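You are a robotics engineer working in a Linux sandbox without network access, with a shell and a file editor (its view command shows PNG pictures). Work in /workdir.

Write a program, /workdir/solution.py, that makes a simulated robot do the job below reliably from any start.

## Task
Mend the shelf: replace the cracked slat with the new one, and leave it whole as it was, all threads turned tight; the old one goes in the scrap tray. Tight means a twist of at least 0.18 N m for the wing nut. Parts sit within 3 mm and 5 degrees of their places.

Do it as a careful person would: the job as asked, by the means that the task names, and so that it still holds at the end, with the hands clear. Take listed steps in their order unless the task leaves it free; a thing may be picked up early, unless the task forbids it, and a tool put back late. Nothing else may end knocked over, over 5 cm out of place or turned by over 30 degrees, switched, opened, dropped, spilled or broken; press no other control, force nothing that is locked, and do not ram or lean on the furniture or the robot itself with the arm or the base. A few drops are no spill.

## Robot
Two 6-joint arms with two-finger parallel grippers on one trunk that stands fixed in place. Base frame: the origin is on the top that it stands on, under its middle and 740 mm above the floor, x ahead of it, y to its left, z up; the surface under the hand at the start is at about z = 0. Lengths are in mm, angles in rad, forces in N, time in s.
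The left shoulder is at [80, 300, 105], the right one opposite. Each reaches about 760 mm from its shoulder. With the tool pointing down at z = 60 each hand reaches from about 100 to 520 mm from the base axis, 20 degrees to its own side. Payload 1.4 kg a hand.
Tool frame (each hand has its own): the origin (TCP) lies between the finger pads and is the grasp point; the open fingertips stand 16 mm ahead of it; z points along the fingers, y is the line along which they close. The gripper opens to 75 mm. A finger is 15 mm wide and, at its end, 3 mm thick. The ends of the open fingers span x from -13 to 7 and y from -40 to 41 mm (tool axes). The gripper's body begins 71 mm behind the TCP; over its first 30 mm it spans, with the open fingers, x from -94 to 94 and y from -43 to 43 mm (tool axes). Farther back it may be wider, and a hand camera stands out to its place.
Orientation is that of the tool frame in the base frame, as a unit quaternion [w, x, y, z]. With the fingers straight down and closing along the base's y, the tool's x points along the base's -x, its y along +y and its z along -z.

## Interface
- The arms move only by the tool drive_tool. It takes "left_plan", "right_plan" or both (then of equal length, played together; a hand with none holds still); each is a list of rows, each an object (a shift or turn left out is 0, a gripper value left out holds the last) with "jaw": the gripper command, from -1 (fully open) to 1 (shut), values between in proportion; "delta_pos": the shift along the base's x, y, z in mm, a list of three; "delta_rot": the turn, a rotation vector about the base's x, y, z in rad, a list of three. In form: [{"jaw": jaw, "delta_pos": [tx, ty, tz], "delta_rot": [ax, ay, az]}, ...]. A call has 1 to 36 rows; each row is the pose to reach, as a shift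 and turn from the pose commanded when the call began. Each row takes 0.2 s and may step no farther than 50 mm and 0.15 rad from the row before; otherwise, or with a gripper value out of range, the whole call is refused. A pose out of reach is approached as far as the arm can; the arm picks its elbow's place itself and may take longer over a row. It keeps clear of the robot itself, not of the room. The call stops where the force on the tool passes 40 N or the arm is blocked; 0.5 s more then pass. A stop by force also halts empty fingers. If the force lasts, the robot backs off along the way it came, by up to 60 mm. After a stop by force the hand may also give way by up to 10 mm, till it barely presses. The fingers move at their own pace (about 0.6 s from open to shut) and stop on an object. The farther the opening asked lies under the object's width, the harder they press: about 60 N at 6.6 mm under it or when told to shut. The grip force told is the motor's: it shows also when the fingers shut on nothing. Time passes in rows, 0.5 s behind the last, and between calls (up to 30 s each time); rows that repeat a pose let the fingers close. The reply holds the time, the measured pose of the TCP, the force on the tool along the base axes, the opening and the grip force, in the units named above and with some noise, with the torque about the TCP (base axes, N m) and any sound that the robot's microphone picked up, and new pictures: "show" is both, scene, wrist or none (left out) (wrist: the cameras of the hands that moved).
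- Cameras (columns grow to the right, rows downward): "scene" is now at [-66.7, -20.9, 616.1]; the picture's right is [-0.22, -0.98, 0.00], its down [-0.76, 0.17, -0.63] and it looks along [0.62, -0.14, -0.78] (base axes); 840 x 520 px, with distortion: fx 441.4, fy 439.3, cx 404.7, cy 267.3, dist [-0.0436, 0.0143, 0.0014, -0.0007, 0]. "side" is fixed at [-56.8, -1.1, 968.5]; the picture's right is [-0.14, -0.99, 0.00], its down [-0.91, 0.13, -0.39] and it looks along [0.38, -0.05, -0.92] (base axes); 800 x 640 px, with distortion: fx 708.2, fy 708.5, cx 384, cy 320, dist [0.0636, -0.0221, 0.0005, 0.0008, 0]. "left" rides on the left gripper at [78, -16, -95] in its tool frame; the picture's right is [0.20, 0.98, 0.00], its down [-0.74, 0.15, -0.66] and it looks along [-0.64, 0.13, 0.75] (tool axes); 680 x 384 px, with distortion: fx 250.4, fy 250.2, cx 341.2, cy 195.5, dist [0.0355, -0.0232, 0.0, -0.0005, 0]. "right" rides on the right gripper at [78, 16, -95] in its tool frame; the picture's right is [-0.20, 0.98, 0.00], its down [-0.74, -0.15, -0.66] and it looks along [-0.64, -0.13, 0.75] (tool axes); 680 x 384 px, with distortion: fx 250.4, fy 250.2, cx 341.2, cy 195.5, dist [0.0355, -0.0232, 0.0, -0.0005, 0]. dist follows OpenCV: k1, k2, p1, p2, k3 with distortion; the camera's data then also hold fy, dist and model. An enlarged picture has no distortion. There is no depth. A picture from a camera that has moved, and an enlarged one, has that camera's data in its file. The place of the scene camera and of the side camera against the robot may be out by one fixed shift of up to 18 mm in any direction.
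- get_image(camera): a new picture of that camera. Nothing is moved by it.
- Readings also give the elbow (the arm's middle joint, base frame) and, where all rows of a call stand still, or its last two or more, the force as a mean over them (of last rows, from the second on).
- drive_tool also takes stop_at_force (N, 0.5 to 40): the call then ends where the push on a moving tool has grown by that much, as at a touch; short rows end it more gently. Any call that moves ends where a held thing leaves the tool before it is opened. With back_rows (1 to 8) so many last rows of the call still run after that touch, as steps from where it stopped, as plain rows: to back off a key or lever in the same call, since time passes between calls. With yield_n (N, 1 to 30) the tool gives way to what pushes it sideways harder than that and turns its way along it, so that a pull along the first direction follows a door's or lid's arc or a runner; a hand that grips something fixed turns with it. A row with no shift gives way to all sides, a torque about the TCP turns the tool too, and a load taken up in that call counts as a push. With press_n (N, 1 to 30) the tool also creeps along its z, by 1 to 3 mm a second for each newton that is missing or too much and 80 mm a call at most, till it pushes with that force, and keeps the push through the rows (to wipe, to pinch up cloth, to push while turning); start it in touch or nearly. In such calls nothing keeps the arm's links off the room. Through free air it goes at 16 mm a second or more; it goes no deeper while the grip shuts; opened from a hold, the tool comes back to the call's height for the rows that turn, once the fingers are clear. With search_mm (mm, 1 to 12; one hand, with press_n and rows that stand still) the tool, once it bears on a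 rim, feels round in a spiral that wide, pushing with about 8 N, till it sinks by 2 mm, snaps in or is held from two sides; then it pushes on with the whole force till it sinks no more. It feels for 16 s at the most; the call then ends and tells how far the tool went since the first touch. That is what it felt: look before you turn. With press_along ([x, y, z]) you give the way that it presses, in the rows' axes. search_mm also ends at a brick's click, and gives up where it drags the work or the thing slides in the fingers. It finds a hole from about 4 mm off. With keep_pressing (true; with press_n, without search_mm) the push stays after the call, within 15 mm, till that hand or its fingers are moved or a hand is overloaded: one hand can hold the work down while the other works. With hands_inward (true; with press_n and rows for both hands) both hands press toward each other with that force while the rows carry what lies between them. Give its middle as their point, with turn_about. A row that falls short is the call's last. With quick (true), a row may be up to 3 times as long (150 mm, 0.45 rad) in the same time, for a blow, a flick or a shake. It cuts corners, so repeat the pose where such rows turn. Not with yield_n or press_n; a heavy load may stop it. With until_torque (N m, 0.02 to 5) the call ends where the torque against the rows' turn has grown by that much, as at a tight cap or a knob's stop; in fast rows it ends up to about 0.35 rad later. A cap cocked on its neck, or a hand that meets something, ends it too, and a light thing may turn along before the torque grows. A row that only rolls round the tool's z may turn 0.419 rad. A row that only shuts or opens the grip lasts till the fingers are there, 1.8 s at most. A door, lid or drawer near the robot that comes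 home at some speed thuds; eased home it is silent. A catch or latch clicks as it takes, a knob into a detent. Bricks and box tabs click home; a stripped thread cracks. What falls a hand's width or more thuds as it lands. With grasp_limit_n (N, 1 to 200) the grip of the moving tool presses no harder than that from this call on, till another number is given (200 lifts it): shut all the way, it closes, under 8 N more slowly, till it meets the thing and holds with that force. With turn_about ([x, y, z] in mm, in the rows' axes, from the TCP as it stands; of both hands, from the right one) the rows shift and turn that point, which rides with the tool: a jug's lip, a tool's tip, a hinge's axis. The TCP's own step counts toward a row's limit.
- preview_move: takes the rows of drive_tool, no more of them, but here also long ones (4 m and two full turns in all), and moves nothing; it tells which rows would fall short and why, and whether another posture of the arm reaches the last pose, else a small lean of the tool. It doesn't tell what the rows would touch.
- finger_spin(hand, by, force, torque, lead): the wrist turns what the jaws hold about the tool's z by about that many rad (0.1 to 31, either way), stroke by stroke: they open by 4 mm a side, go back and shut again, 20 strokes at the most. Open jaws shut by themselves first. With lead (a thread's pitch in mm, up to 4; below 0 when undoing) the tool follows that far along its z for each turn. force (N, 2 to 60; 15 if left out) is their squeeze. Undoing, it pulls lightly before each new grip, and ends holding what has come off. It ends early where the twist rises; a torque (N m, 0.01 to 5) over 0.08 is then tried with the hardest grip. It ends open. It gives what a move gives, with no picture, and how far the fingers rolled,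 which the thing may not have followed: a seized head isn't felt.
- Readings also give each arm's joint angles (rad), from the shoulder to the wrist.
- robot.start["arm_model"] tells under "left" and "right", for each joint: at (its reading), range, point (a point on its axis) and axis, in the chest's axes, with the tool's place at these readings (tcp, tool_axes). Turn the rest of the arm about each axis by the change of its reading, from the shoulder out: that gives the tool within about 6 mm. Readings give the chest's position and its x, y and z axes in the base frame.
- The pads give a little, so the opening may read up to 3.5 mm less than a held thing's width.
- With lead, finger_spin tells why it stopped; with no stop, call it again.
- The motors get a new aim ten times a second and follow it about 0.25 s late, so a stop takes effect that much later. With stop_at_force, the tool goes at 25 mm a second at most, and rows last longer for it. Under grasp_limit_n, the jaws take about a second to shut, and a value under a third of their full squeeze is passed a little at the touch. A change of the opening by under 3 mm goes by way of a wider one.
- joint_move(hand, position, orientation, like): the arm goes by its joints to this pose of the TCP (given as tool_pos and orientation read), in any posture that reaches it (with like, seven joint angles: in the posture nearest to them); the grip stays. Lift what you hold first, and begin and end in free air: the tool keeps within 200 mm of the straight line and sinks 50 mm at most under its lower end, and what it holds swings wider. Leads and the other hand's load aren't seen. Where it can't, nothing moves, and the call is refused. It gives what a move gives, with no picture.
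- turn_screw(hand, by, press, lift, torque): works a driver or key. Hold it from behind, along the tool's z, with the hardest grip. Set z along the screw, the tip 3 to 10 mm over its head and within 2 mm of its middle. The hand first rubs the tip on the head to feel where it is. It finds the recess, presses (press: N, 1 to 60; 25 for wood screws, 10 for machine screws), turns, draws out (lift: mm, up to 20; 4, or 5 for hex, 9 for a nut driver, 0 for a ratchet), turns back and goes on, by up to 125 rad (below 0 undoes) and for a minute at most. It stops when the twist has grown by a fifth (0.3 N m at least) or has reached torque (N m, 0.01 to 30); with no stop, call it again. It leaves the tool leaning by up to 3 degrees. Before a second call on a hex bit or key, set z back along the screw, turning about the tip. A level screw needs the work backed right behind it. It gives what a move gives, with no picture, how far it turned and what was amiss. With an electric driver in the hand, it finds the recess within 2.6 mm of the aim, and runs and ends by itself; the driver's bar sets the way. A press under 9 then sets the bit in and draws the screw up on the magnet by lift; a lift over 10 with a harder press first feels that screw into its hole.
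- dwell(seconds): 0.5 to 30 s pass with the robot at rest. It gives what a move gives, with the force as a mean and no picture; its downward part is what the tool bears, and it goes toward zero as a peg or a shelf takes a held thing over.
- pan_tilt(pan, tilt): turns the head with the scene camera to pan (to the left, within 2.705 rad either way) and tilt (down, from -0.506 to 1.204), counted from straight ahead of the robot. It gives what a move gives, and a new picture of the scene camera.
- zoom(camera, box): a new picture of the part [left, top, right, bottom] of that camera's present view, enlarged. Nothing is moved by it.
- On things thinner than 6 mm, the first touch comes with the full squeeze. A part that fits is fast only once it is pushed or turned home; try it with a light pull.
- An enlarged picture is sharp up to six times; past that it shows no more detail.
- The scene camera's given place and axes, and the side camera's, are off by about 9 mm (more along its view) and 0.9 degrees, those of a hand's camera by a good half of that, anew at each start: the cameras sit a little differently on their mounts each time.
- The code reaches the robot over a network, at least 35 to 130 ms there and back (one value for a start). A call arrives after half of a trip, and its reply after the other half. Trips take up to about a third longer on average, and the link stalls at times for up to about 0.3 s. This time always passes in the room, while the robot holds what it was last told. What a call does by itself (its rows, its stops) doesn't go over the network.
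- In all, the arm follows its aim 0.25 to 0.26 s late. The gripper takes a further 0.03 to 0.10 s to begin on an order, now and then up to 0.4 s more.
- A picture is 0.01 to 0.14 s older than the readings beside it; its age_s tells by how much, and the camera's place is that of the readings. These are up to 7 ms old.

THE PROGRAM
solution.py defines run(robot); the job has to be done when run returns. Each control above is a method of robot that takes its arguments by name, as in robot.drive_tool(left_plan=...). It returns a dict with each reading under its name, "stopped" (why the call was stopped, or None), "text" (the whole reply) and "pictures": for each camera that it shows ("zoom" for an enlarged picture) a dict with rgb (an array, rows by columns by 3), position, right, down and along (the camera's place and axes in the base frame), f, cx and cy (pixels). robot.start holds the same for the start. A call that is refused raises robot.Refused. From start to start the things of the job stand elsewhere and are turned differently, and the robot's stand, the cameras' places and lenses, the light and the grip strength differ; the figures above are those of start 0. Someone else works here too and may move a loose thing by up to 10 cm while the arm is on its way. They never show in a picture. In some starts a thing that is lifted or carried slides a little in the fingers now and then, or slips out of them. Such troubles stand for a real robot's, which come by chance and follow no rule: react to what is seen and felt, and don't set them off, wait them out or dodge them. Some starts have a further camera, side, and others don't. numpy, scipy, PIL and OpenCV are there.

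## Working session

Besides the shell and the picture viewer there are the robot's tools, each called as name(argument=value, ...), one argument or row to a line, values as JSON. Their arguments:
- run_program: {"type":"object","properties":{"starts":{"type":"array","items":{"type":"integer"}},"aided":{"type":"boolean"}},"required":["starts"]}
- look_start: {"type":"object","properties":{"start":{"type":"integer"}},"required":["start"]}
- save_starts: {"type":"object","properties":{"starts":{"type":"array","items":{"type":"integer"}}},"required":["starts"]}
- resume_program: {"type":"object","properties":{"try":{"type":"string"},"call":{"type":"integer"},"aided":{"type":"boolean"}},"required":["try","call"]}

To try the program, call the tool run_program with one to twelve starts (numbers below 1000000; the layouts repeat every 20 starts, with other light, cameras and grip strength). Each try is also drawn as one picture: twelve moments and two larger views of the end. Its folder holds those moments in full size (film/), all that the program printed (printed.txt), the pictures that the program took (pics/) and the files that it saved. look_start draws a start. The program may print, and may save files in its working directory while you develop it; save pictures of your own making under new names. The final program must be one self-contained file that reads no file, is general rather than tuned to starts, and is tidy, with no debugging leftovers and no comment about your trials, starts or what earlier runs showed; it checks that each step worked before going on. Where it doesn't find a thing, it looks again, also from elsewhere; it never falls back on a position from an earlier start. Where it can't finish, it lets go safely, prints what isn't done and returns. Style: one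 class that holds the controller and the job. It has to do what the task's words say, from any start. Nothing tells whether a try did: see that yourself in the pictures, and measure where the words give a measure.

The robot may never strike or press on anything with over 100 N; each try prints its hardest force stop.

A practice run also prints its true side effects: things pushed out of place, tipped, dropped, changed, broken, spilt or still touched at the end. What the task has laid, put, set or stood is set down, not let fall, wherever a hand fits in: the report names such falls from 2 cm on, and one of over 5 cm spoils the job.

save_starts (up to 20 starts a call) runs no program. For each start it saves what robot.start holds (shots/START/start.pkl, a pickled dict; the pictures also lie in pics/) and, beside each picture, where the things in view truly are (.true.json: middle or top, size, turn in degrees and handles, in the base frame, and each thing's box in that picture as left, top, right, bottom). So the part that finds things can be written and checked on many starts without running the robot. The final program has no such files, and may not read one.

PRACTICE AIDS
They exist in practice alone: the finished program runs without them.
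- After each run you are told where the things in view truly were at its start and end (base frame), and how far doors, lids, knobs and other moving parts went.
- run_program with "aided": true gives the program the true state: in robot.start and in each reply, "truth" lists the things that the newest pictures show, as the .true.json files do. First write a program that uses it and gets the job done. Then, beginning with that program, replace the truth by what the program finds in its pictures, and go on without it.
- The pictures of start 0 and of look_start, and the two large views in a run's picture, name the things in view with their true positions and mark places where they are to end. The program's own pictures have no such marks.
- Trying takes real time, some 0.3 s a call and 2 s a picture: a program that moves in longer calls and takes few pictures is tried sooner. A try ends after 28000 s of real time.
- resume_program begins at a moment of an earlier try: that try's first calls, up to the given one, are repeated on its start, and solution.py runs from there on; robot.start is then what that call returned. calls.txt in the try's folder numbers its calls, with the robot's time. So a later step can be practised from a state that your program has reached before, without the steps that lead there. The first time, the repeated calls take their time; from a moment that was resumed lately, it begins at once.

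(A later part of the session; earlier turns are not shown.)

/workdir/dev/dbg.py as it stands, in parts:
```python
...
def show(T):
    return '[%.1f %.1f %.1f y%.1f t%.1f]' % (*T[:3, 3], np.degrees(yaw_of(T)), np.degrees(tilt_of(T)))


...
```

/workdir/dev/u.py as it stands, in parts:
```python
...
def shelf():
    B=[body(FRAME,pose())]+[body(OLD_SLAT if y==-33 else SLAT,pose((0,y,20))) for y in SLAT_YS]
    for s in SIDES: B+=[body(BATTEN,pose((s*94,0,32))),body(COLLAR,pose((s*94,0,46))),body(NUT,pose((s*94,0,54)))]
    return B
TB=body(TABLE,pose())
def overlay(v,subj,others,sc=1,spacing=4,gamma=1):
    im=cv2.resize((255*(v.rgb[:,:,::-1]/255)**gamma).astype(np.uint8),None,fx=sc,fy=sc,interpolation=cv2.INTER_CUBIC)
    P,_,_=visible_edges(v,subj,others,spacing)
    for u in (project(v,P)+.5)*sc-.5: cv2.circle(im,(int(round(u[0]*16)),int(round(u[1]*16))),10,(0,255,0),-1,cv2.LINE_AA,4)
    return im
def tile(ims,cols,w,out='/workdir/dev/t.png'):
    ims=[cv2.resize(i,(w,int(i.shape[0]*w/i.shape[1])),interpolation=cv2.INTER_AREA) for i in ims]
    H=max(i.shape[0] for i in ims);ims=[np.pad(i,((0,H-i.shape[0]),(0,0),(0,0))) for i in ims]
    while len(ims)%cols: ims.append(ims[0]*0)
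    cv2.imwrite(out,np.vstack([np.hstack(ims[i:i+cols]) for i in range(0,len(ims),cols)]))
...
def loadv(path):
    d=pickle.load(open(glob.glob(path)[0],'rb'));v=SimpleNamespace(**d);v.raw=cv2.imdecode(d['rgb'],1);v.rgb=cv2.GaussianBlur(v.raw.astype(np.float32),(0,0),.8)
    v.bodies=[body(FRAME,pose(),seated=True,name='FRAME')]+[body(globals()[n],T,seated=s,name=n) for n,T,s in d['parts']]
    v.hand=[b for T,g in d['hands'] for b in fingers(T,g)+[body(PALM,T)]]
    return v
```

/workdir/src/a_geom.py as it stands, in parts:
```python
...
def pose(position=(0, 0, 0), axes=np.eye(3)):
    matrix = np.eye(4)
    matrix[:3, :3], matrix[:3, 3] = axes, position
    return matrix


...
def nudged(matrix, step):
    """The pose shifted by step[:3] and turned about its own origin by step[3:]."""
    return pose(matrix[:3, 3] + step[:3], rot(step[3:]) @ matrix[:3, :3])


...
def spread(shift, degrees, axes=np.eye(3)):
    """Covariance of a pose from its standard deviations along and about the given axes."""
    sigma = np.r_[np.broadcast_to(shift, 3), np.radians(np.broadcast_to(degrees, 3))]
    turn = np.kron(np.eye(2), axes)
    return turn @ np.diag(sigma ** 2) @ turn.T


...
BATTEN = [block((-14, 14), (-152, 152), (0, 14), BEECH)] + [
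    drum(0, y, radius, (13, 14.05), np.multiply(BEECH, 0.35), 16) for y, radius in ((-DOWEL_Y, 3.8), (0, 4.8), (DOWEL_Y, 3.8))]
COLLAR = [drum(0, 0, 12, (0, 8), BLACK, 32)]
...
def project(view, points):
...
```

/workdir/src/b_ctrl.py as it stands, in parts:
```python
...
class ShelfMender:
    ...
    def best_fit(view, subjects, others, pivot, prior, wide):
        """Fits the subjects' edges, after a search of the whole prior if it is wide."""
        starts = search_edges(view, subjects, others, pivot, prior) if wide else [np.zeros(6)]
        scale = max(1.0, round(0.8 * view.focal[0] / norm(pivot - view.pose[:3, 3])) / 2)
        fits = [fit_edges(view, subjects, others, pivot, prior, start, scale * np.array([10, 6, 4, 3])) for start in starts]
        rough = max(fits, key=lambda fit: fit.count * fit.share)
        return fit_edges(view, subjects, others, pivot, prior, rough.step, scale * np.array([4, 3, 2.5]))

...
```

```bash
cd /workdir; head -150 runs/006_start0/printed.txt | cut -c1-190
```

```text
2 11s  > unscrew wing nut
2 11s   > prepare right
3 11s     cal v1 True 0.93 185 [ 78.8  11.5 -83.4]
5 18s     look v2 r x1.0 True 0.70 635 [-9.3 -5.5 -2.9 -1.1  2.5  0.4]
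7 24s     look v3 r x1.0 True 0.59 444 [-1.   0.9  0.8 -0.1 -0.2  0.1]
9 32s     look v4 r x1.0 True 0.69 616 [ 1.1 -0.8 -0.1 -0.3  0.1 -0. ]
9 32s   < prepare None 
11 36s    look v5 r x2.0 True 0.76 633 [-1.1 -0.4 -0.2 -0.   0.2  0.1]
12 36s    nut v6 0.79 [-94.0 0.1 53.6 y-179.7 t0.0] true [-94.   0.  54.] y0 t0
14 42s   < shut True  gap 39.6 F [-2.  -1.6 -0.2] Tz -0.04
15 46s   < twist None 114 [-96.2 0.6 54.0 y-65.5 t0.9] true [-94.  -1.  54.] y114 t0 gap 39.6 F [-3.1 -3.3 -0.4] Tz -0.04
17 47s    look v7 r x2.0 True 0.49 311 [-0.5  2.4 -2.3 -0.2 -1.1 -0.6]
18 47s    nut v8 0.49 [-94.1 -0.0 54.0 y117.3 t0.1] true [-94.  -1.  54.] y114 t0
21 58s    < shut True  gap 0.0 F [-2.  -1.5 -1.2] Tz -0.02
25 75s   < stir None 3.00
26 75s    look v9 r x2.0 True 0.74 609 [-0.3 -0.7  1.6  0.1  0.4  0.5]
27 75s    nut v10 0.35 [-94.1 -0.0 57.7 y117.3 t0.1] true [-94.  -1.  54.] y122 t0
30 81s    < shut True  gap 0.2 F [-0.5 -1.1 -0.9] Tz 0.00
34 96s   < stir None 2.26
35 96s    look v11 r x2.0 True 0.75 655 [ 0.5 -0.2  0.1  0.   0.1 -0.1]
36 96s    nut v12 0.37 [-94.1 -0.0 60.5 y117.3 t0.1] true [-94.  -1.  55.] y21 t0
38 104s   < shut False  gap 0.0 F [0.4 1.2 1.4] Tz -0.03
39 110s   < twist None 177 [-98.5 -4.5 59.5 y-65.6 t1.4] true [-94.  -1.  55.] y21 t0 gap 0.0 F [-4.4 -4.7 -3.3] Tz -0.06
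40 112s   < ease_to None [ 0.8 -0.8 -0.4  0.1  0.2 -0.2][-93.1 -1.0 67.7 y-65.0 t0.3] true [-94.  -1.  55.] y22 t0 gap 0.0 F [-1.5 -0.9 -1. ] Tz 0.03
40 112s  < unscrew right 
40 112s  > place right
42 117s    look v13 r x2.0 True 0.48 470 [ 0.9  0.8 -0.9 -0.1  0.  -0.1]
43 117s    fit v14 wing nut False 0.05 5 [-0.  0.  0. -0. -0.  0.] [-46.3 33.3 40.1 y-90.2 t0.1] true [-94.  -1.  55.] y22 t0
44 117s    look v15 r x2.0 True 0.48 476 [ 0. -0. -0.  0.  0. -0.]
45 117s    fit v16 wing nut False 0.05 6 [ 0.   0.1  0.3 -0.2  0.3 -0.2] [-46.2 33.3 40.1 y-90.2 t0.1] true [-94.  -1.  55.] y22 t0
48 128s   < reach None [ 0.2 -0.5  0.3  0.1  0.2  0. ]
48 128s   > lower right
49 131s    < ease_to None [ 1.1  0.9  1.   0.2 -0.4  0.2][-46.7 34.0 31.0 y-89.8 t0.5] true [-94.  -1.  55.] y22 t0 gap 0.0 F [-0.5  0.2  0.2] Tz -0.02
49 131s   < lower True 
52 135s    look v17 r x2.0 True 0.45 504 [-0.1 -0.4 -0.2  0.1  0.   0.1]
53 135s    fit v18 wing nut False 0.00 0 [0. 0. 0. 0. 0. 0.] [-46.7 34.0 31.0 y-89.8 t0.5] true [-94.  -1.  55.] y22 t0
53 135s  < place True 
53 135s  > unscrew wing nut
55 143s    look v19 r x2.0 True 0.85 405 [-1.1  1.9  1.9  0.  -0.1  0.1]
56 143s    nut v20 0.91 [94.0 -0.0 53.1 y0.2 t0.0] true [94.  0. 54.] y0 t0
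58 151s   < shut True  gap 15.5 F [-3.3 -1.9  0.9] Tz -0.03
59 158s   < twist None 200 [92.8 -0.9 53.4 y-160.1 t0.4] true [94.  0. 55.] y199 t0 gap 15.5 F [-9.7 -4.8 -0.2] Tz -0.07
61 159s    look v21 r x2.0 True 0.44 289 [-0.3  1.1 -1.4  0.   0.4 -0.2]
62 159s    nut v22 0.89 [94.0 0.0 54.1 y19.1 t0.0] true [94.  0. 55.] y199 t0
65 171s    < shut True  gap 0.0 F [-1.  -1.7 -0.3] Tz -0.05
69 188s   < stir None 3.00
70 188s    look v23 r x2.0 True 0.85 365 [-0.1 -1.1  0.9  0.  -0.2  0.1]
71 188s    nut v24 0.73 [94.0 0.0 55.1 y17.9 t0.1] true [94.  0. 55.] y17 t0
74 194s    < shut True  gap 0.2 F [3.6 2.5 1.5] Tz -0.04
78 212s   < stir None 3.00
79 212s    look v25 r x2.0 True 0.85 399 [-0.2  0.   0.2 -0.   0.1  0. ]
80 212s    nut v26 0.55 [94.0 0.0 56.3 y137.1 t0.1] true [94.  1. 56.] y-43 t0
83 218s    < shut True  gap 0.0 F [2.4 1.6 1.7] Tz -0.01
87 235s   < stir None 3.00
88 235s    look v27 r x2.0 True 0.86 400 [ 0.4 -0.7  0.2  0.   0.  -0.1]
89 235s    nut v28 0.68 [94.0 0.0 57.1 y159.0 t0.1] true [94.  1. 57.] y160 t0
92 241s    < shut True  gap 0.0 F [2.4 1.1 0.2] Tz 0.03
96 258s   < stir None 2.78
97 258s    look v29 r x2.0 True 0.85 408 [ 0.   0.1  0.1  0.   0.  -0. ]
98 258s    nut v30 0.64 [94.0 -0.0 58.0 y66.5 t0.1] true [94.  1. 58.] y67 t0
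101 264s    < shut True  gap 0.1 F [-1.4 -1.4 -1.4] Tz 0.07
105 278s   < stir None 2.03
106 278s    look v31 r x2.0 True 0.83 390 [-0.2  0.2  0.1 -0.   0.   0. ]
107 278s    nut v32 0.72 [94.0 0.0 58.2 y156.4 t0.1] true [94.  1. 58.] y158 t0
110 284s    < shut True  gap 0.0 F [2.3 1.9 0.4] Tz -0.01
114 297s   < stir None 1.87
115 297s    look v33 r x2.0 True 0.87 409 [ 0.4 -0.2  0.1 -0.  -0.   0. ]
116 297s    nut v34 0.65 [94.0 0.0 58.8 y172.9 t0.1] true [94.  1. 59.] y-47 t0
119 303s    < shut True  gap 0.0 F [ 2.5  0.6 -0.6] Tz 0.03
122 315s   < stir None 1.37
123 315s    look v35 r x2.0 True 0.88 404 [-0.1 -0.3  0.1  0.   0.  -0. ]
124 315s    nut v36 0.64 [94.0 0.0 59.3 y84.6 t0.1] true [94.  1. 59.] y84 t0
127 321s    < shut True  gap 0.0 F [0.4 0.2 0.8] Tz 0.01
130 331s   < stir None 0.98
131 331s    look v37 r x2.0 True 0.85 405 [-0.2 -0.  -0.2 -0.   0.   0. ]
132 331s    nut v38 0.74 [94.0 0.0 59.4 y154.3 t0.1] true [94.  1. 59.] y155 t0
135 337s    < shut True  gap 0.2 F [-0.7 -0.7  0.1] Tz 0.01
138 347s   < stir None 0.94
139 347s    look v39 r x2.0 True 0.85 398 [ 0.7 -0.6  0.1  0.  -0.  -0.1]
140 347s    nut v40 0.64 [94.0 -0.0 59.8 y62.6 t0.1] true [94.  1. 60.] y243 t0
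143 357s   < reach None [-0.5  0.   0.  -0.1 -0.1 -0.1]
144 358s   < shut True  gap 15.8 F [-3.1 -2.2 -0.4] Tz 0.01
145 363s   < twist None 142 [92.8 -1.2 60.0 y-155.3 t1.0] true [94.  1. 60.] y25 t0 gap 15.8 F [-7.1 -3.8  0. ] Tz -0.06
147 364s    look v41 r x2.0 False 0.41 294 [-0.3  1.1 -0.5 -0.  -0.1  0.1]
148 364s    nut v42 0.81 [93.9 -0.0 60.8 y25.1 t0.1] true [94.  1. 60.] y25 t0
150 376s   < reach None [-0.7  0.2  0.4 -0.   0.1  0.2]
151 377s   < shut True  gap 15.7 F [1.  0.2 0.4] Tz 0.04
152 383s   < twist None 179 [92.5 1.6 60.8 y-155.7 t0.7] true [94.  1. 61.] y204 t0 gap 15.7 F [-3.5 -0.8  0.4] Tz -0.07
153 386s   < ease_to None [-0.3  1.2 -7.2  0.2  0.9  0.1][92.8 1.2 61.3 y-155.1 t1.1] true [94.  1. 61.] y205 t0 gap 15.7 F [-2.9 -1.5 -1.2] Tz 0.02
156 388s    look v43 r x2.0 True 0.45 302 [-0.5  0.7 -1.5  0.   0.3 -0.2]
157 388s    nut v44 0.81 [94.1 0.0 60.4 y23.1 t0.2] true [94.  1. 61.] y205 t0
159 398s   < shut True  gap 15.7 F [1.7 1.3 0.8] Tz 0.00
160 404s   < twist None 181 [91.3 0.3 62.4 y-155.1 t0.7] true [94. -1. 63.] y27 t1 gap 15.7 F [-5.5 -1.7 -2.6] Tz -0.02
161 406s   < ease_to None [-1.8 -0.8  0.6 -0.2  0.3 -0.2][90.7 -1.7 68.6 y-155.2 t0.6] true [93. -4. 69.] y27 t1 gap 15.7 F [-1.  -0.4 -1.3] Tz 0.00
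161 406s  < unscrew right 
161 406s  > place right
163 413s    look v45 r x2.0 True 0.64 470 [-0.6 -0.4  1.9 -0.1 -0.2 -0. ]
164 413s    fit v46 wing nut False 0.26 38 [-0.2 -0.2 -0.1  0.3 -0.1 -0.3] [21.0 32.6 42.7 y90.0 t0.1] true [21. 32. 41.] y-88 t1
165 413s    look v47 r x2.0 True 0.66 494 [-0.1  0.   0.  -0.  -0.  -0. ]
166 413s    fit v48 wing nut False 0.48 60 [-4.2 -0.5  1.1  0.2  1.3  0.5] [20.8 32.6 42.8 y90.0 t0.1] true [21. 32. 41.] y-88 t1
169 422s   < reach None [ 1.4  0.  -1.7  0.1  0.  -0.2]
169 422s   > lower right
170 424s    < ease_to None [ 0.8  1.8  3.4  0.1 -0.4  0. ][22.9 34.8 33.4 y90.0 t0.5] true [24. 33. 32.] y-88 t0 gap 15.7 F [-2.5 -1.7  0.3] Tz 0.01
170 424s   < lower True 
173 429s    look v49 r x2.0 True 0.73 526 [ 0.2  0.1  0.3  0.  -0.   0. ]
174 429s    fit v50 wing nut True 0.51 76 [-1.  -1.6  0.1  0.2 -0.2  1.2] [22.0 33.2 33.5 y91.2 t0.7] true [24. 33. 32.] y-88 t0
174 429s  < place True 
174 429s  > move_part collar
174 429s   > pick collar
176 434s     look v51 r x2.0 True 0.69 575 [ 0.3 -0.3 -0.8  0.2  0.1  0. ]
177 434s     fit v52 collar False 0.45 54 [ 0.3  0.5  0.1 -0.   0.   0. ] [-94.0 0.0 46.0 y0.0 t0.0] true [-94.  -1.  46.] y0 t0
177 434s   < pick False 
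177 434s  < move_part False 
177 434s  > move_part collar
177 434s   > pick collar
179 439s     look v53 r x2.0 True 0.79 504 [ 0.5 -1.3  0.1 -0.  -0.  -0. ]
180 439s     fit v54 collar True 0.75 84 [ 0.2  0.6 -0.  -0.   0.1 -0. ] [94.2 0.6 46.0 y-0.0 t0.1] true [94.  1. 46.] y1 t0
182 445s    < reach None [ 0.8  0.5  0.8  0.   0.  -0. ]
183 445s     look v55 r x2.0 True 0.78 469 [-0.1  0.5 -0.1  0.   0.   0.1]
184 445s     fit v56 collar True 0.67 70 [ 0.1  0.1 -0.  -0.   0.  -0. ] [94.4 0.8 45.9 y-0.0 t0.1] true [94.  1. 46.] y1 t0
187 454s    < reach None [-1.2 -0.8 -0.6 -0.3  0.2  0.2]
188 456s    < shut True  gap 21.7 F [-3.3 -1.   0.2] Tz 0.03
189 456s     look v57 r x2.0 True 0.72 396 [0.1 0.  0.2 0.  0.  0. ]
190 456s     fit v58 collar False 0.49 32 [ 0.5  0.3  0.  -0.   0.   0. ] [94.4 0.8 45.9 y-0.0 t0.1] true [94.  1. 46.] y1 t0
191 457s   < pick True 
191 457s   > place right
193 462s     look v59 r x2.0 True 0.88 488 [-0.3  0.3  0.3  0.1 -0.  -0.1]
194 462s     fit v60 collar True 0.88 47 [ 0.1  0.1  0.2 -0.2  0.3  0. ] [9.8 99.5 40.7 y-0.2 t0.4] true [10. 99. 40.] y1 t0
197 470s    < reach None [ 0.   0.9  0.9 -0.  -0.1  0.1]
197 470s    > lower right
198 473s     < ease_to None [ 1.2  2.   2.5  0.7 -0.3  0.1][11.3 101.3 32.5 y0.1 t0.8] true [ 11. 102.  32.] y2 t1 gap 22.0 F [1.2 1.8 0.3] Tz 0.02
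198 473s    < lower True 
201 477s     look v61 r x2.0 True 0.67 548 [-0.2 -0.1 -0.2 -0.1  0.  -0.1]
202 477s     fit v62 collar True 0.84 93 [-0.4  0.4 -0.2 -0.7  1.4  0.1] [11.0 101.7 32.3 y0.1 t1.2] true [ 11. 102.  32.] y2 t0
202 477s   < place True 
202 477s  < move_part True 
202 477s  > move_part batten
202 477s   > pick batten
204 483s     look v63 r x1.0 True 0.63 531 [-0.4 -0.  -0.6 -0.  -0.1  0.2]
204 483s     fit v63 batten True 0.84 78 [ 0.1  0.1  0.1 -0.  -0.   0. ] [-93.9 0.1 32.1 y0.0 t0.0] true [-94.  -1.  32.] y0 t0
205 486s    < reach None [-0.2  0.9  0.9  0.   0.   0.2]
206 486s     look v64 r x1.0 True 0.62 475 [ 0.3  0.3 -0.1  0.1  0.   0.1]
206 486s     fit v64 batten True 0.78 78 [ 0.   0.1  0.1 -0.  -0.  -0. ] [-93.9 0.2 32.2 y-0.0 t0.0] true [-94.  -1.  32.] y0 t0
207 490s    < reach None [-0.3 -0.7 -0.2  0.  -0.2 -0. ]
208 491s    < shut True  gap 27.4 F [-0.3 -0.7  0.1] Tz 0.05
209 491s     look v65 r x1.0 True 0.63 487 [ 0.6 -0.5  0.1  0.  -0.  -0.1]
209 491s     fit v65 batten True 0.79 89 [-0.1 -0.  -0.   0.   0.   0.2] [-94.0 0.2 32.2 y0.1 t0.0] true [-94.  -1.  32.] y0 t0
210 494s   < pick True 
210 494s   > place right
211 494s   !! drive_tool stopped in row 14 (right hand): the force on the tool passed its limit at 44 N (the readings are from after the stop); the commanded pose is now the measured one []
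```

View /workdir/runs/006_start11/film.png

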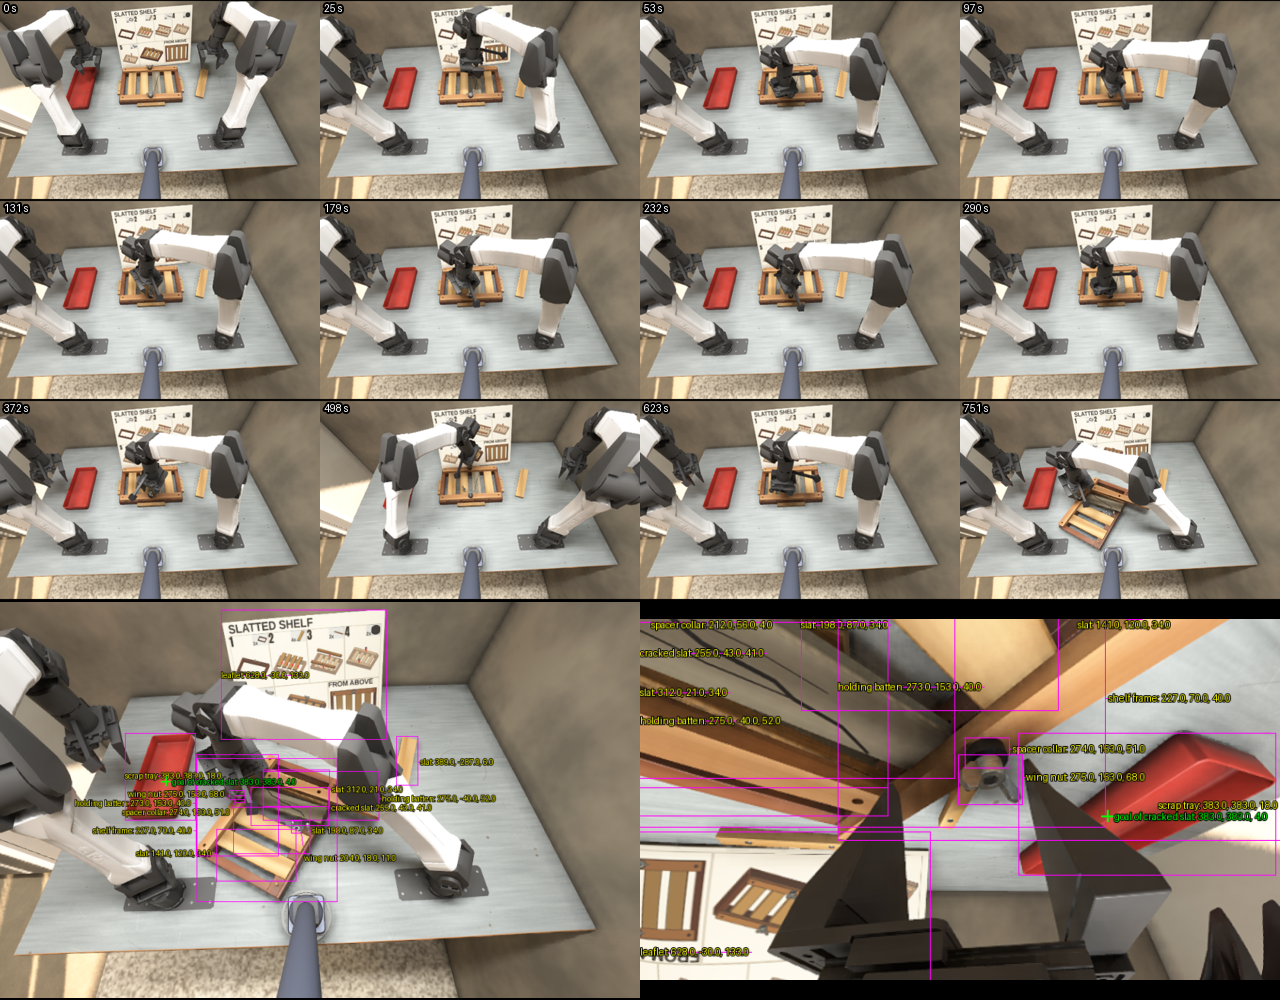

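```bash
cd /workdir && cat > dev/show.py <<'E'
"""show.py run cols width n n n ... (suffix r = raw)"""
from u import *
ims=[]
for n in sys.argv[4:]:
    run=sys.argv[1]
    if ':' in n: run,n=n.split(':')
    v=loadv(f'runs/{run}/v{int(n.rstrip("r")):03d}*')
    im=v.raw[:,:,::-1].copy() if n.endswith('r') else overlay(v,v.bodies+v.hand,[TB],1.5 if int(sys.argv[3])>700 else 1)
    cv2.putText(im,n,(5,25),0,.8,(255,255,0),2); ims.append(im)
tile(ims,int(sys.argv[2]),int(sys.argv[3]))
E
python3 dev/show.py 006_start0 3 660 7 8 10 21 22 30 46 50 58; grep -E "stir|nut v|twist|!!" runs/006_start11/printed.txt | cut -c1-150 | head -60
```

```text
12 37s    nut v6 0.78 [-94.0 0.1 53.5 y0.4 t0.1] true [-94.   0.  54.] y0 t0
17 53s   < twist None 114 [-94.8 -0.6 53.9 y114.5 t0.2] true [-94.   0.  54.] y114 t0 gap 39.8 F [-4.2 -6.1 -5.2] Tz -0.05
20 54s    nut v8 0.57 [-94.1 0.0 54.1 y116.4 t0.0] true [-94.   0.  54.] y114 t0
27 83s   < stir None 3.00
29 83s    nut v10 0.58 [-94.1 0.0 54.7 y150.8 t0.1] true [-95.  -1.  55.] y-31 t0
36 106s   < stir None 3.00
38 106s    nut v12 0.54 [-94.1 0.1 55.2 y140.0 t0.2] true [-95.  -1.  56.] y140 t0
45 130s   < stir None 3.00
47 130s    nut v14 0.6 [-94.1 0.1 55.9 y122.5 t0.2] true [-95.  -1.  56.] y-57 t0
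54 155s   < stir None 3.00
56 155s    nut v16 0.32 [-94.1 0.1 59.7 y122.5 t0.2] true [-94.  -1.  56.] y-34 t0
59 168s   < twist None 172 [-96.7 0.0 60.2 y-65.8 t0.9] true [-94.  -1.  57.] y204 t0 gap 2.1 F [-3.7 -4.2  0.2] Tz -0.11
62 170s    nut v18 0.8 [-94.0 -0.0 57.2 y23.2 t0.1] true [-94.  -1.  57.] y204 t0
69 197s   < stir None 2.69
71 197s    nut v20 0.72 [-94.1 0.1 58.1 y75.8 t0.2] true [-94.   0.  58.] y76 t0
78 217s   < stir None 1.95
80 217s    nut v22 0.75 [-94.1 0.1 58.1 y161.9 t0.1] true [-95.   1.  58.] y160 t0
87 238s   < stir None 1.94
89 238s    nut v24 0.46 [-94.0 0.0 58.5 y125.8 t0.1] true [-95.   0.  59.] y-56 t0
95 257s   < stir None 1.63
97 257s    nut v26 0.51 [-94.0 0.1 59.1 y29.0 t0.1] true [-95.   1.  59.] y25 t0
103 274s   < stir None 1.13
105 274s    nut v28 0.44 [-94.0 0.1 60.5 y29.0 t0.1] true [-95.   1.  59.] y72 t0
109 290s   < twist None 175 [-95.2 -0.6 61.6 y-156.8 t0.4] true [-94.   1.  60.] y228 t0 gap 14.9 F [0.2 1.4 0.9] Tz -0.11
114 294s    nut v30 0.46 [-94.0 -0.0 60.1 y43.9 t0.1] true [-94.   1.  60.] y228 t0
119 315s   < twist None 161 [-95.9 1.6 60.4 y-155.7 t0.9] true [-94.   1.  60.] y28 t0 gap 15.7 F [-2.2 -2.2 -2. ] Tz -0.10
124 321s    nut v32 0.28 [-95.8 1.4 60.2 y-154.8 t1.0] true [-94.   0.  60.] y29 t0
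127 337s   < twist None 175 [-94.6 0.0 60.9 y20.1 t0.9] true [-94.   1.  61.] y204 t0 gap 15.6 F [-2.2 -1.8  0.4] Tz -0.11
132 342s    nut v34 0.21 [-94.0 0.1 60.9 y20.4 t0.5] true [-94.   1.  61.] y204 t0
137 359s   < twist None 94 [-94.1 0.6 62.3 y114.4 t0.5] true [-93.  -1.  62.] y-61 t0 gap 39.9 F [-5.5 -5.  -2.3] Tz -0.10
142 364s    nut v36 0.45 [-94.0 -0.0 60.8 y63.0 t0.1] true [-94.  -1.  61.] y-61 t0
146 381s   < twist None 142 [-96.7 0.8 61.1 y-155.6 t0.5] true [-94.  -1.  61.] y47 t1 gap 14.8 F [-2.7 -1.1 -0.7] Tz -0.06
171 442s    nut v48 0.55 [94.0 -0.0 53.2 y-2.1 t0.1] true [94.  0. 54.] y0 t0
175 456s   < twist None 117 [93.5 0.1 52.8 y114.2 t0.3] true [94.  1. 54.] y116 t0 gap 15.9 F [-8.1  7.1 -0.1] Tz -0.10
178 457s    nut v50 0.35 [93.5 0.1 52.8 y114.2 t0.3] true [94.  1. 54.] y116 t0
185 483s   < stir None 3.00
187 483s    nut v52 0.53 [94.0 -0.0 55.2 y158.3 t0.0] true [94.  1. 55.] y-16 t0
194 507s   < stir None 3.00
196 507s    nut v54 0.23 [94.0 -0.0 58.9 y158.3 t0.0] true [94.  1. 56.] y187 t0
202 525s   < stir None 1.30
204 525s    nut v56 0.19 [94.0 -0.0 60.5 y158.3 t0.0] true [95.  0. 56.] y-76 t0
207 532s   < twist None 46 [93.3 2.2 67.2 y-154.8 t0.6] true [95.  0. 56.] y-81 t0 gap 0.5 F [-9.5  9.6 -3.9] Tz 0.00
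265 654s   !! drive_tool stopped in row 1 (right hand): the force on the tool passed its limit at 40 N (the readings are from after the stop); the com
291 723s   !! drive_tool stopped in row 16 (right hand): the held thing left the tool; the commanded pose is now the measured one []
```

View /workdir/dev/t.png

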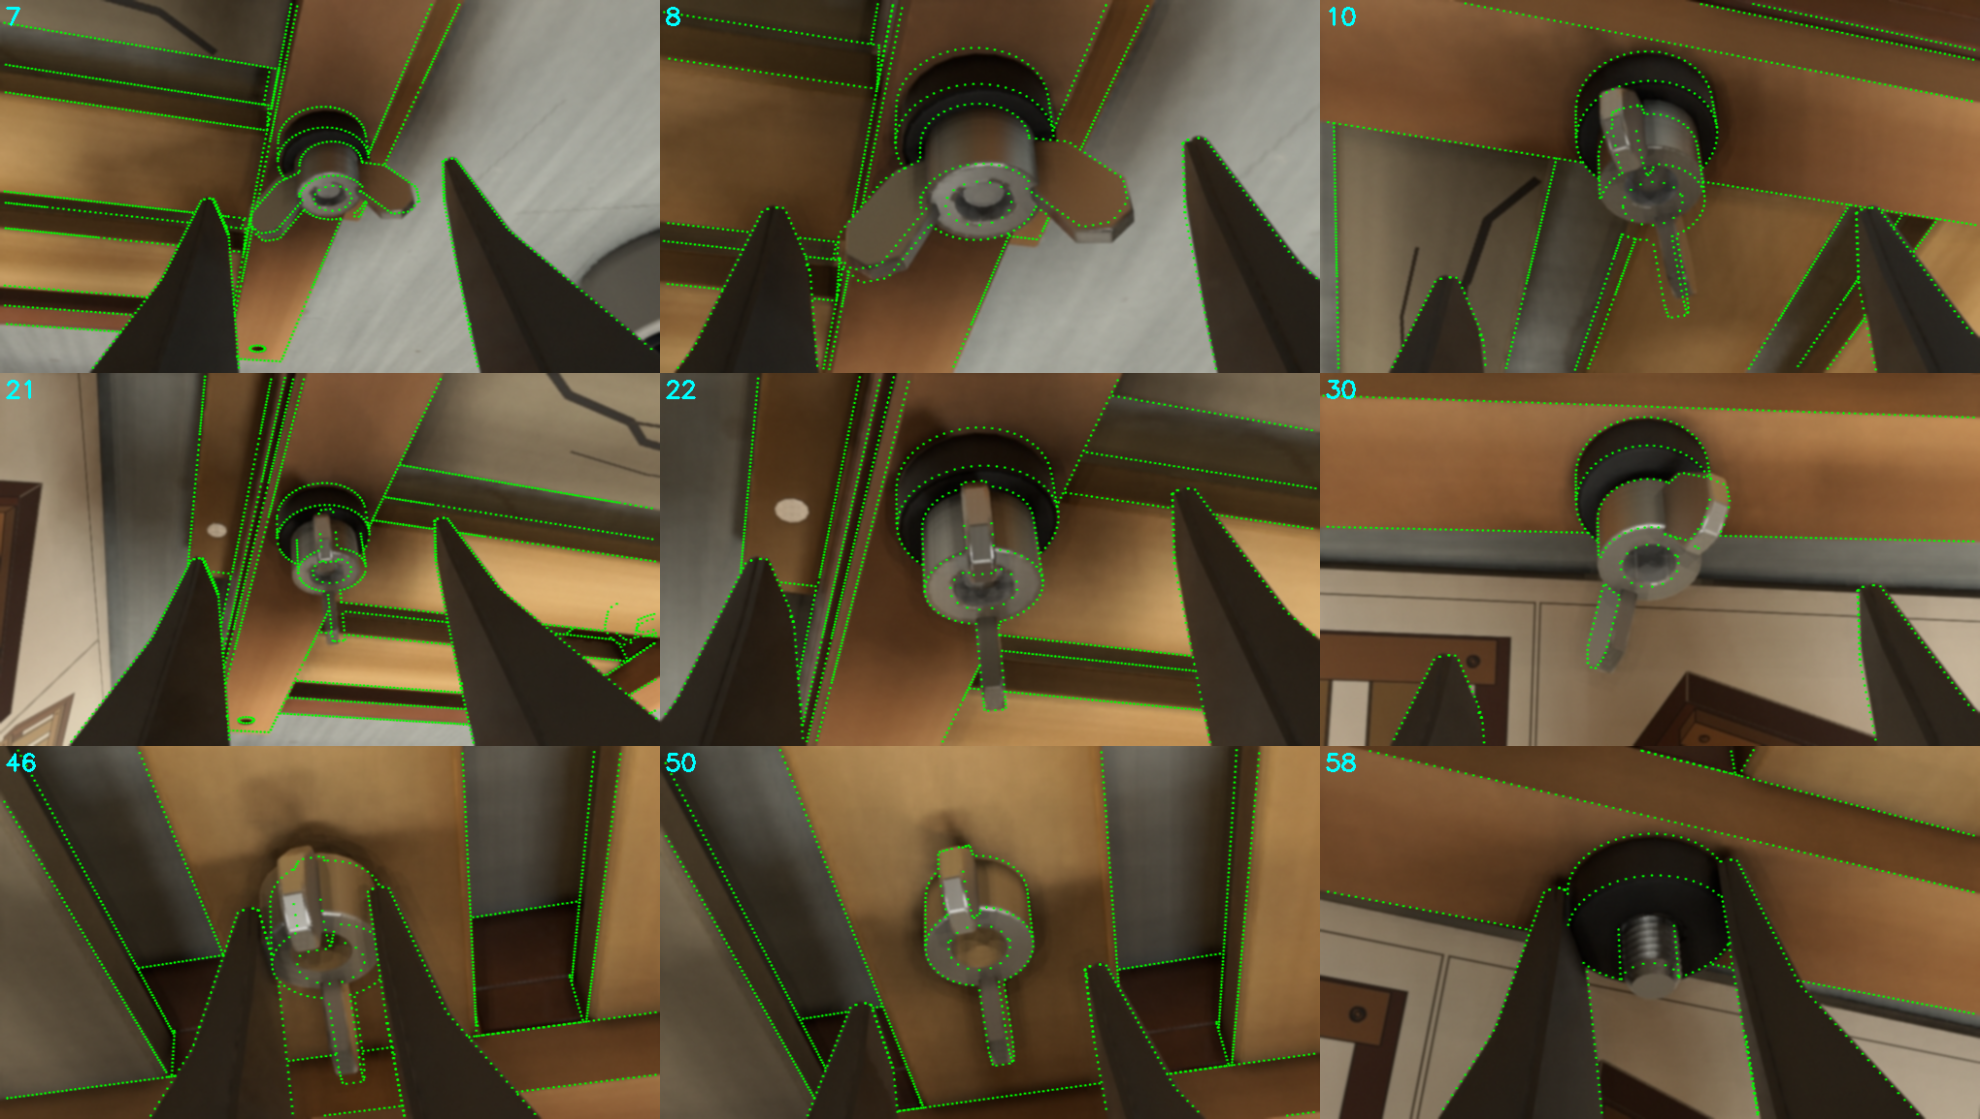

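```bash
cd /workdir && awk '$1>=146 && $1<=170 || $1>=222 && $1<=267' runs/006_start11/printed.txt | grep -v "look v" | cut -c1-190; python3 dev/show.py 006_start11 2 1000 77 79 82 83
```

```text
146 381s   < twist None 142 [-96.7 0.8 61.1 y-155.6 t0.5] true [-94.  -1.  61.] y47 t1 gap 14.8 F [-2.7 -1.1 -0.7] Tz -0.06
147 383s   < ease_to None [-1.7 -1.1 -0.7 -0.3  0.1  0.1][-97.1 -1.6 67.7 y-155.2 t0.6] true [-93.  -4.  68.] y48 t1 gap 14.8 F [-3.4 -3.2 -2.2] Tz -0.02
147 383s  < unscrew right 
147 383s  > place right
150 390s    fit v38 wing nut False 0.13 22 [-0.1  0.1 -0.3 -0.  -0.  -0.1] [-49.0 33.1 43.8 y89.9 t0.3] true [-49.  31.  42.] y-67 t1
152 390s    fit v40 wing nut False 0.25 30 [ 6.1 -0.   3.4 -0.3  2.  -0.4] [-49.0 33.1 43.8 y89.9 t0.3] true [-49.  31.  42.] y-67 t1
155 399s   < reach None [ 0.2 -0.7  0.3 -0.3  0.1  0. ]
155 399s   > lower right
156 402s    < ease_to None [ 0.1  0.5  3.6  0.3 -0.3  0.2][-47.8 33.6 33.6 y90.2 t0.4] true [-47.  32.  32.] y-67 t1 gap 14.8 F [5.  5.9 4.4] Tz -0.01
156 402s   < lower False 
160 407s    fit v42 wing nut False 0.25 34 [-1.3 -1.2 -0.2 -0.2 -0.2  0.1] [-47.8 33.6 33.6 y90.2 t0.4] true [-47.  32.  32.] y-67 t0
160 407s  < place False 
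160 407s  > unscrew wing nut
161 415s   > prepare left
162 415s     cal v43 True 0.72 168 [  86.3  -19.8 -102.4]
168 436s   < prepare None 
224 565s     fit v64 collar True 1.00 96 [ 0.5  0.4 -0.1  0.   0.1  0. ] [-93.5 0.4 45.9 y0.0 t0.1] true [-93.   0.  46.] y0 t0
225 569s    < reach None [ 1.   0.2 -0.7  0.1  0.1 -0. ]
227 569s     fit v66 collar True 0.97 83 [ 0.2  0.1 -0.1  0.   0.  -0. ] [-93.3 0.5 45.8 y-0.0 t0.1] true [-93.   0.  46.] y0 t0
230 578s    < reach None [-0.5  1.2 -1.6  0.2  0.4  0. ]
231 579s    < shut True  gap 22.1 F [ 0.9 -0.7 -0.4] Tz -0.03
233 579s     fit v68 collar True 0.91 51 [-0.2  0.3 -0.   0.   0.   0. ] [-93.5 0.8 45.8 y-0.0 t0.1] true [-93.   0.  46.] y0 t0
234 581s   < pick True 
234 581s   > place left
237 586s     fit v70 collar True 0.85 60 [-0.1 -0.1 -0.3  0.6  1.1 -0. ] [-48.2 99.1 43.3 y0.4 t1.2] true [-47.  99.  43.] y0 t1
240 595s    < reach None [-0.7 -0.  -0.4 -0.   0.3 -0.1]
240 595s    > lower left
241 597s     < ease_to None [ 0.9  0.5  3.2 -0.2 -0.2  0.1][-47.1 99.4 33.2 y0.1 t0.3] true [-46.  99.  32.] y0 t2 gap 22.0 F [-0.6  0.   0.1] Tz 0.04
241 597s    < lower True 
245 601s     fit v72 collar True 0.77 76 [-0.5 -0.5 -0.8  0.5  1.7 -0. ] [-47.6 99.0 32.5 y0.1 t1.6] true [-46.  99.  32.] y0 t0
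245 601s   < place True 
245 601s  < move_part True 
245 601s  > move_part collar
245 601s   > pick collar
248 608s     fit v74 collar False 0.48 35 [ 1.2 -1.   0.1  0.   0.  -0. ] [94.0 0.0 46.0 y0.0 t0.0] true [95. -1. 46.] y6 t0
248 608s   < pick False 
248 608s  < move_part False 
248 608s  > move_part batten
249 616s   > pick batten
251 622s     fit v75 batten True 0.89 138 [ 0.2  0.3  0.   0.  -0.1 -0.1] [-93.8 0.3 32.0 y-0.1 t0.1] true [-93.   0.  32.] y0 t0
252 626s    < reach None [-0.   0.8  0.9  0.3 -0.2 -0.1]
253 626s     fit v76 batten True 0.81 121 [ 0.   0.3  0.  -0.  -0.   0. ] [-93.8 0.6 32.0 y-0.1 t0.1] true [-93.   0.  32.] y0 t0
255 632s    < reach None [-0.5 -0.1 -0.6 -0.3  0.   0.2]
256 633s    < shut True  gap 27.6 F [-0.8 -0.6 -0.6] Tz 0.00
257 633s     fit v77 batten True 0.74 88 [-0.   0.1  0.1 -0.  -0.   0. ] [-93.8 0.7 32.1 y-0.1 t0.1] true [-93.   0.  32.] y0 t0
258 636s   < pick True 
258 636s   > place right
260 642s     fit v78 batten True 0.57 83 [ 0.   0.  -0.   0.   0.1  0.1] [-20.6 -139.4 45.2 y-89.8 t0.7] true [ -19. -140.   42.] y-90 t1
263 651s    < reach None [-0.1  3.   7.3  0.9 -0.6  0.1]
263 651s    > lower right
264 654s     < ease_to None [ 0.4  2.8 12.9  1.1 -0.6  0.1][-19.4 -140.8 42.9 y-89.9 t1.3] true [ -19. -140.   42.] y-90 t1 gap 27.6 F [-5.  -0.9 20.1] Tz -0.08
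264 654s    < lower False 
265 654s   !! drive_tool stopped in row 1 (right hand): the force on the tool passed its limit at 40 N (the readings are from after the stop); the commanded pose is now the measured one []
267 658s     fit v79 batten False 0.48 87 [ 0.2 -0.3  1.  -0.5 -0.2  0.2] [-19.4 -140.8 42.9 y-89.9 t1.3] true [ -19. -141.   42.] y-90 t1
267 658s   < place False 
267 658s  < move_part False 
267 658s  > move_part batten
```

View /workdir/dev/t.png

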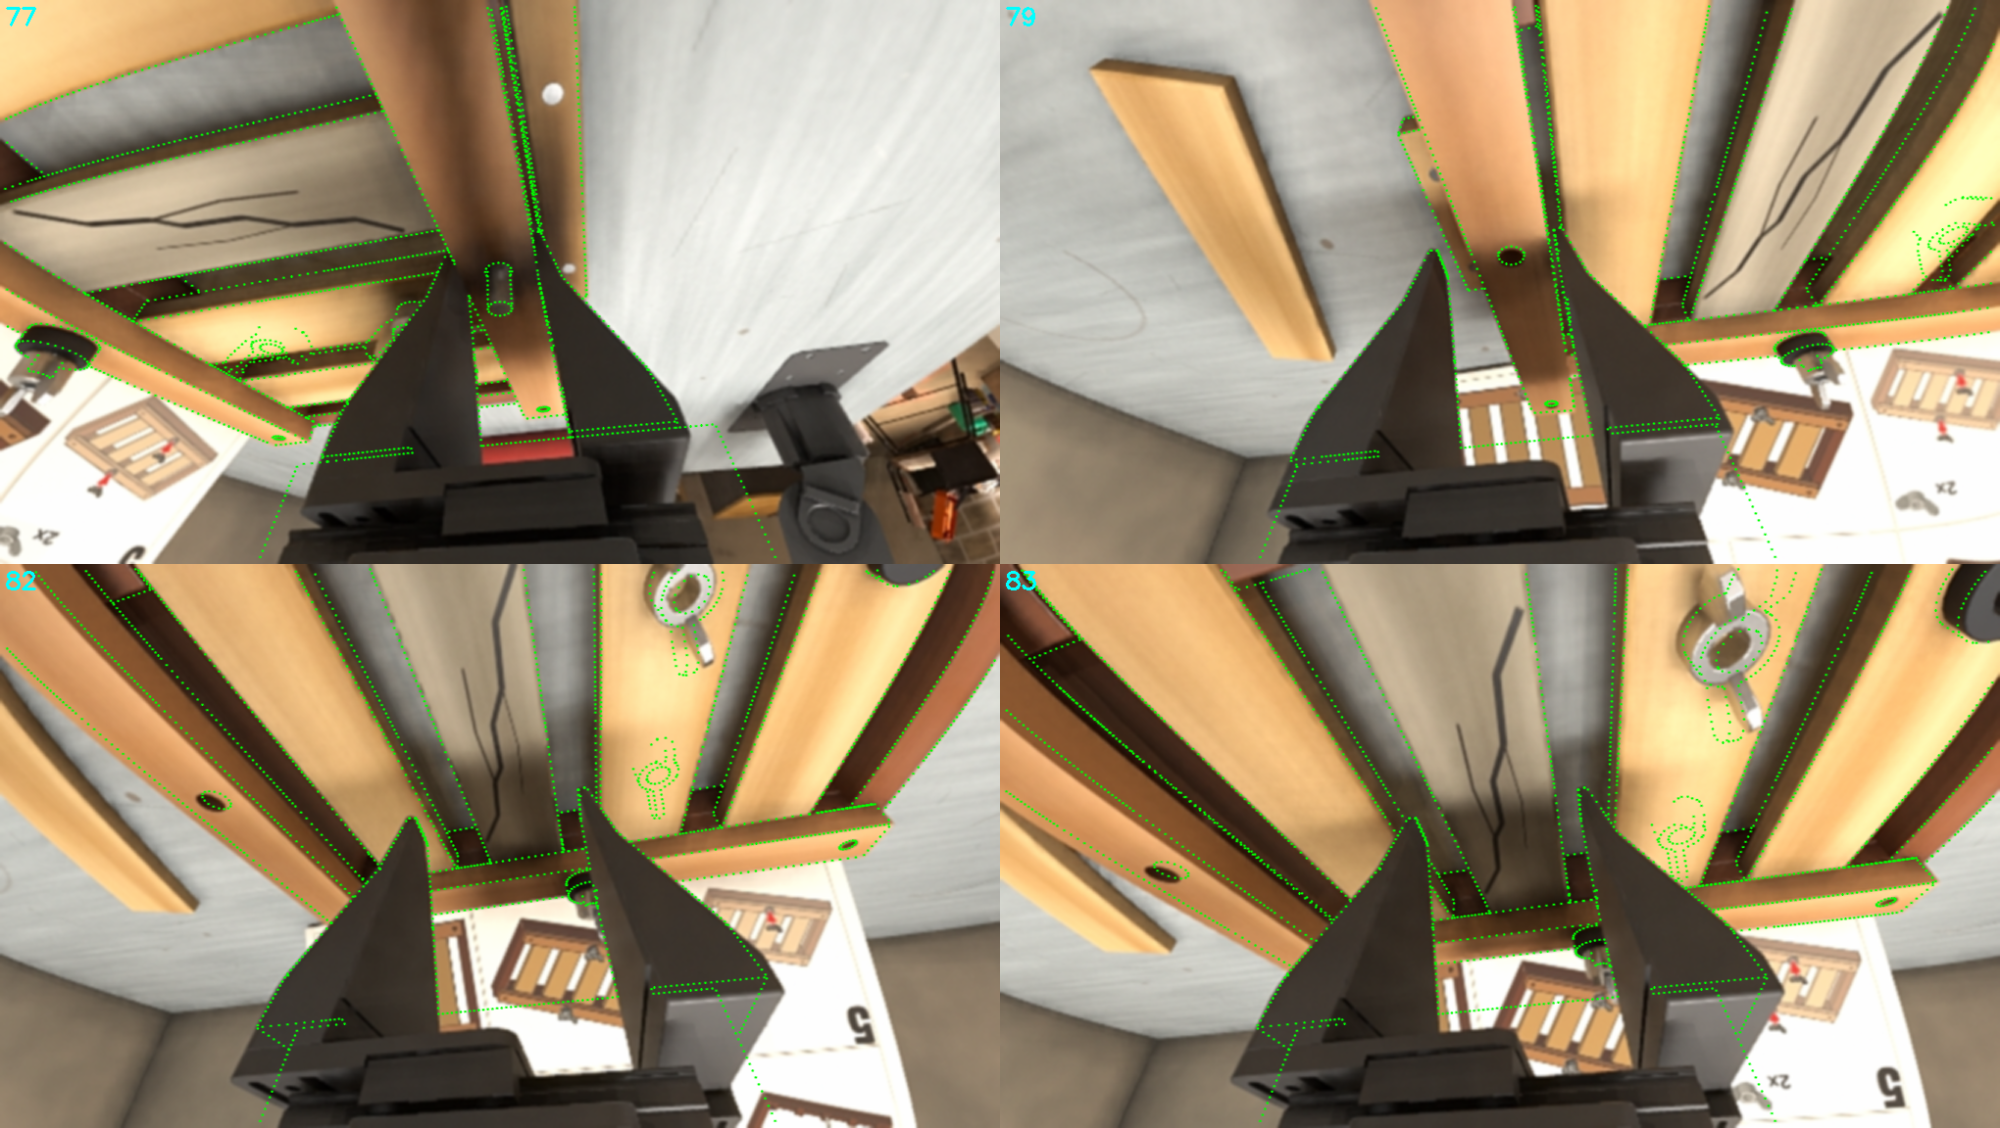

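```bash
cd /workdir
cat > dev/e14.py <<'E'
from u import *
ims=[]
for f,x in (('005_start0/v007',-94),('005_start0/v010',-94),('005_start0/v013',-94),('006_start0/v020',94),('006_start11/v006',-94),('006_start11/v048',94)):
    v=loadv(f'runs/{f}*')
    B=shelf(); c=[b for b in B if b.shape is COLLAR and b.pose[0,3]==x]; bt=[b for b in B if b.shape is BATTEN and b.pose[0,3]==x]
    piv=np.array([x,0,54.]); S=c+bt
    fit=ShelfMender.best_fit(v,S,[b for b in B if b is not S[0] and b is not S[1]]+v.hand,piv,spread(.5,.05),False); print(fit.step,fit.share)
    v.pose=inv(nudged(pose(piv),fit.step)@pose(-piv))@v.pose
    im=overlay(v,B,v.hand,3,gamma=.7); u=project(v,piv+(0,0,8))*3; r=int(3*27*v.focal[0]/norm(piv-v.pose[:3,3]))
    im=np.pad(im,((500,500),(500,500),(0,0)));u+=500
    ims.append(im[int(u[1]-r*.9):int(u[1]+r*.9),int(u[0])-r:int(u[0])+r])
tile(ims,3,660)
E
python3 dev/e14.py
```

```text
[ 0.03 -0.1   0.16  0.    0.   -0.  ] 0.6996754163059103
[-0.29  0.81  0.51  0.    0.   -0.  ] 0.7725431688411791
[-0.14  0.29  0.36  0.    0.    0.  ] 0.5396813921819396
[-0.14  0.06  0.36  0.   -0.   -0.  ] 0.870675961876838
[-0.2   0.43  0.23  0.   -0.   -0.  ] 0.5788948503036809
[-0.2  -0.56  0.34 -0.   -0.    0.  ] 0.822555906998335
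```

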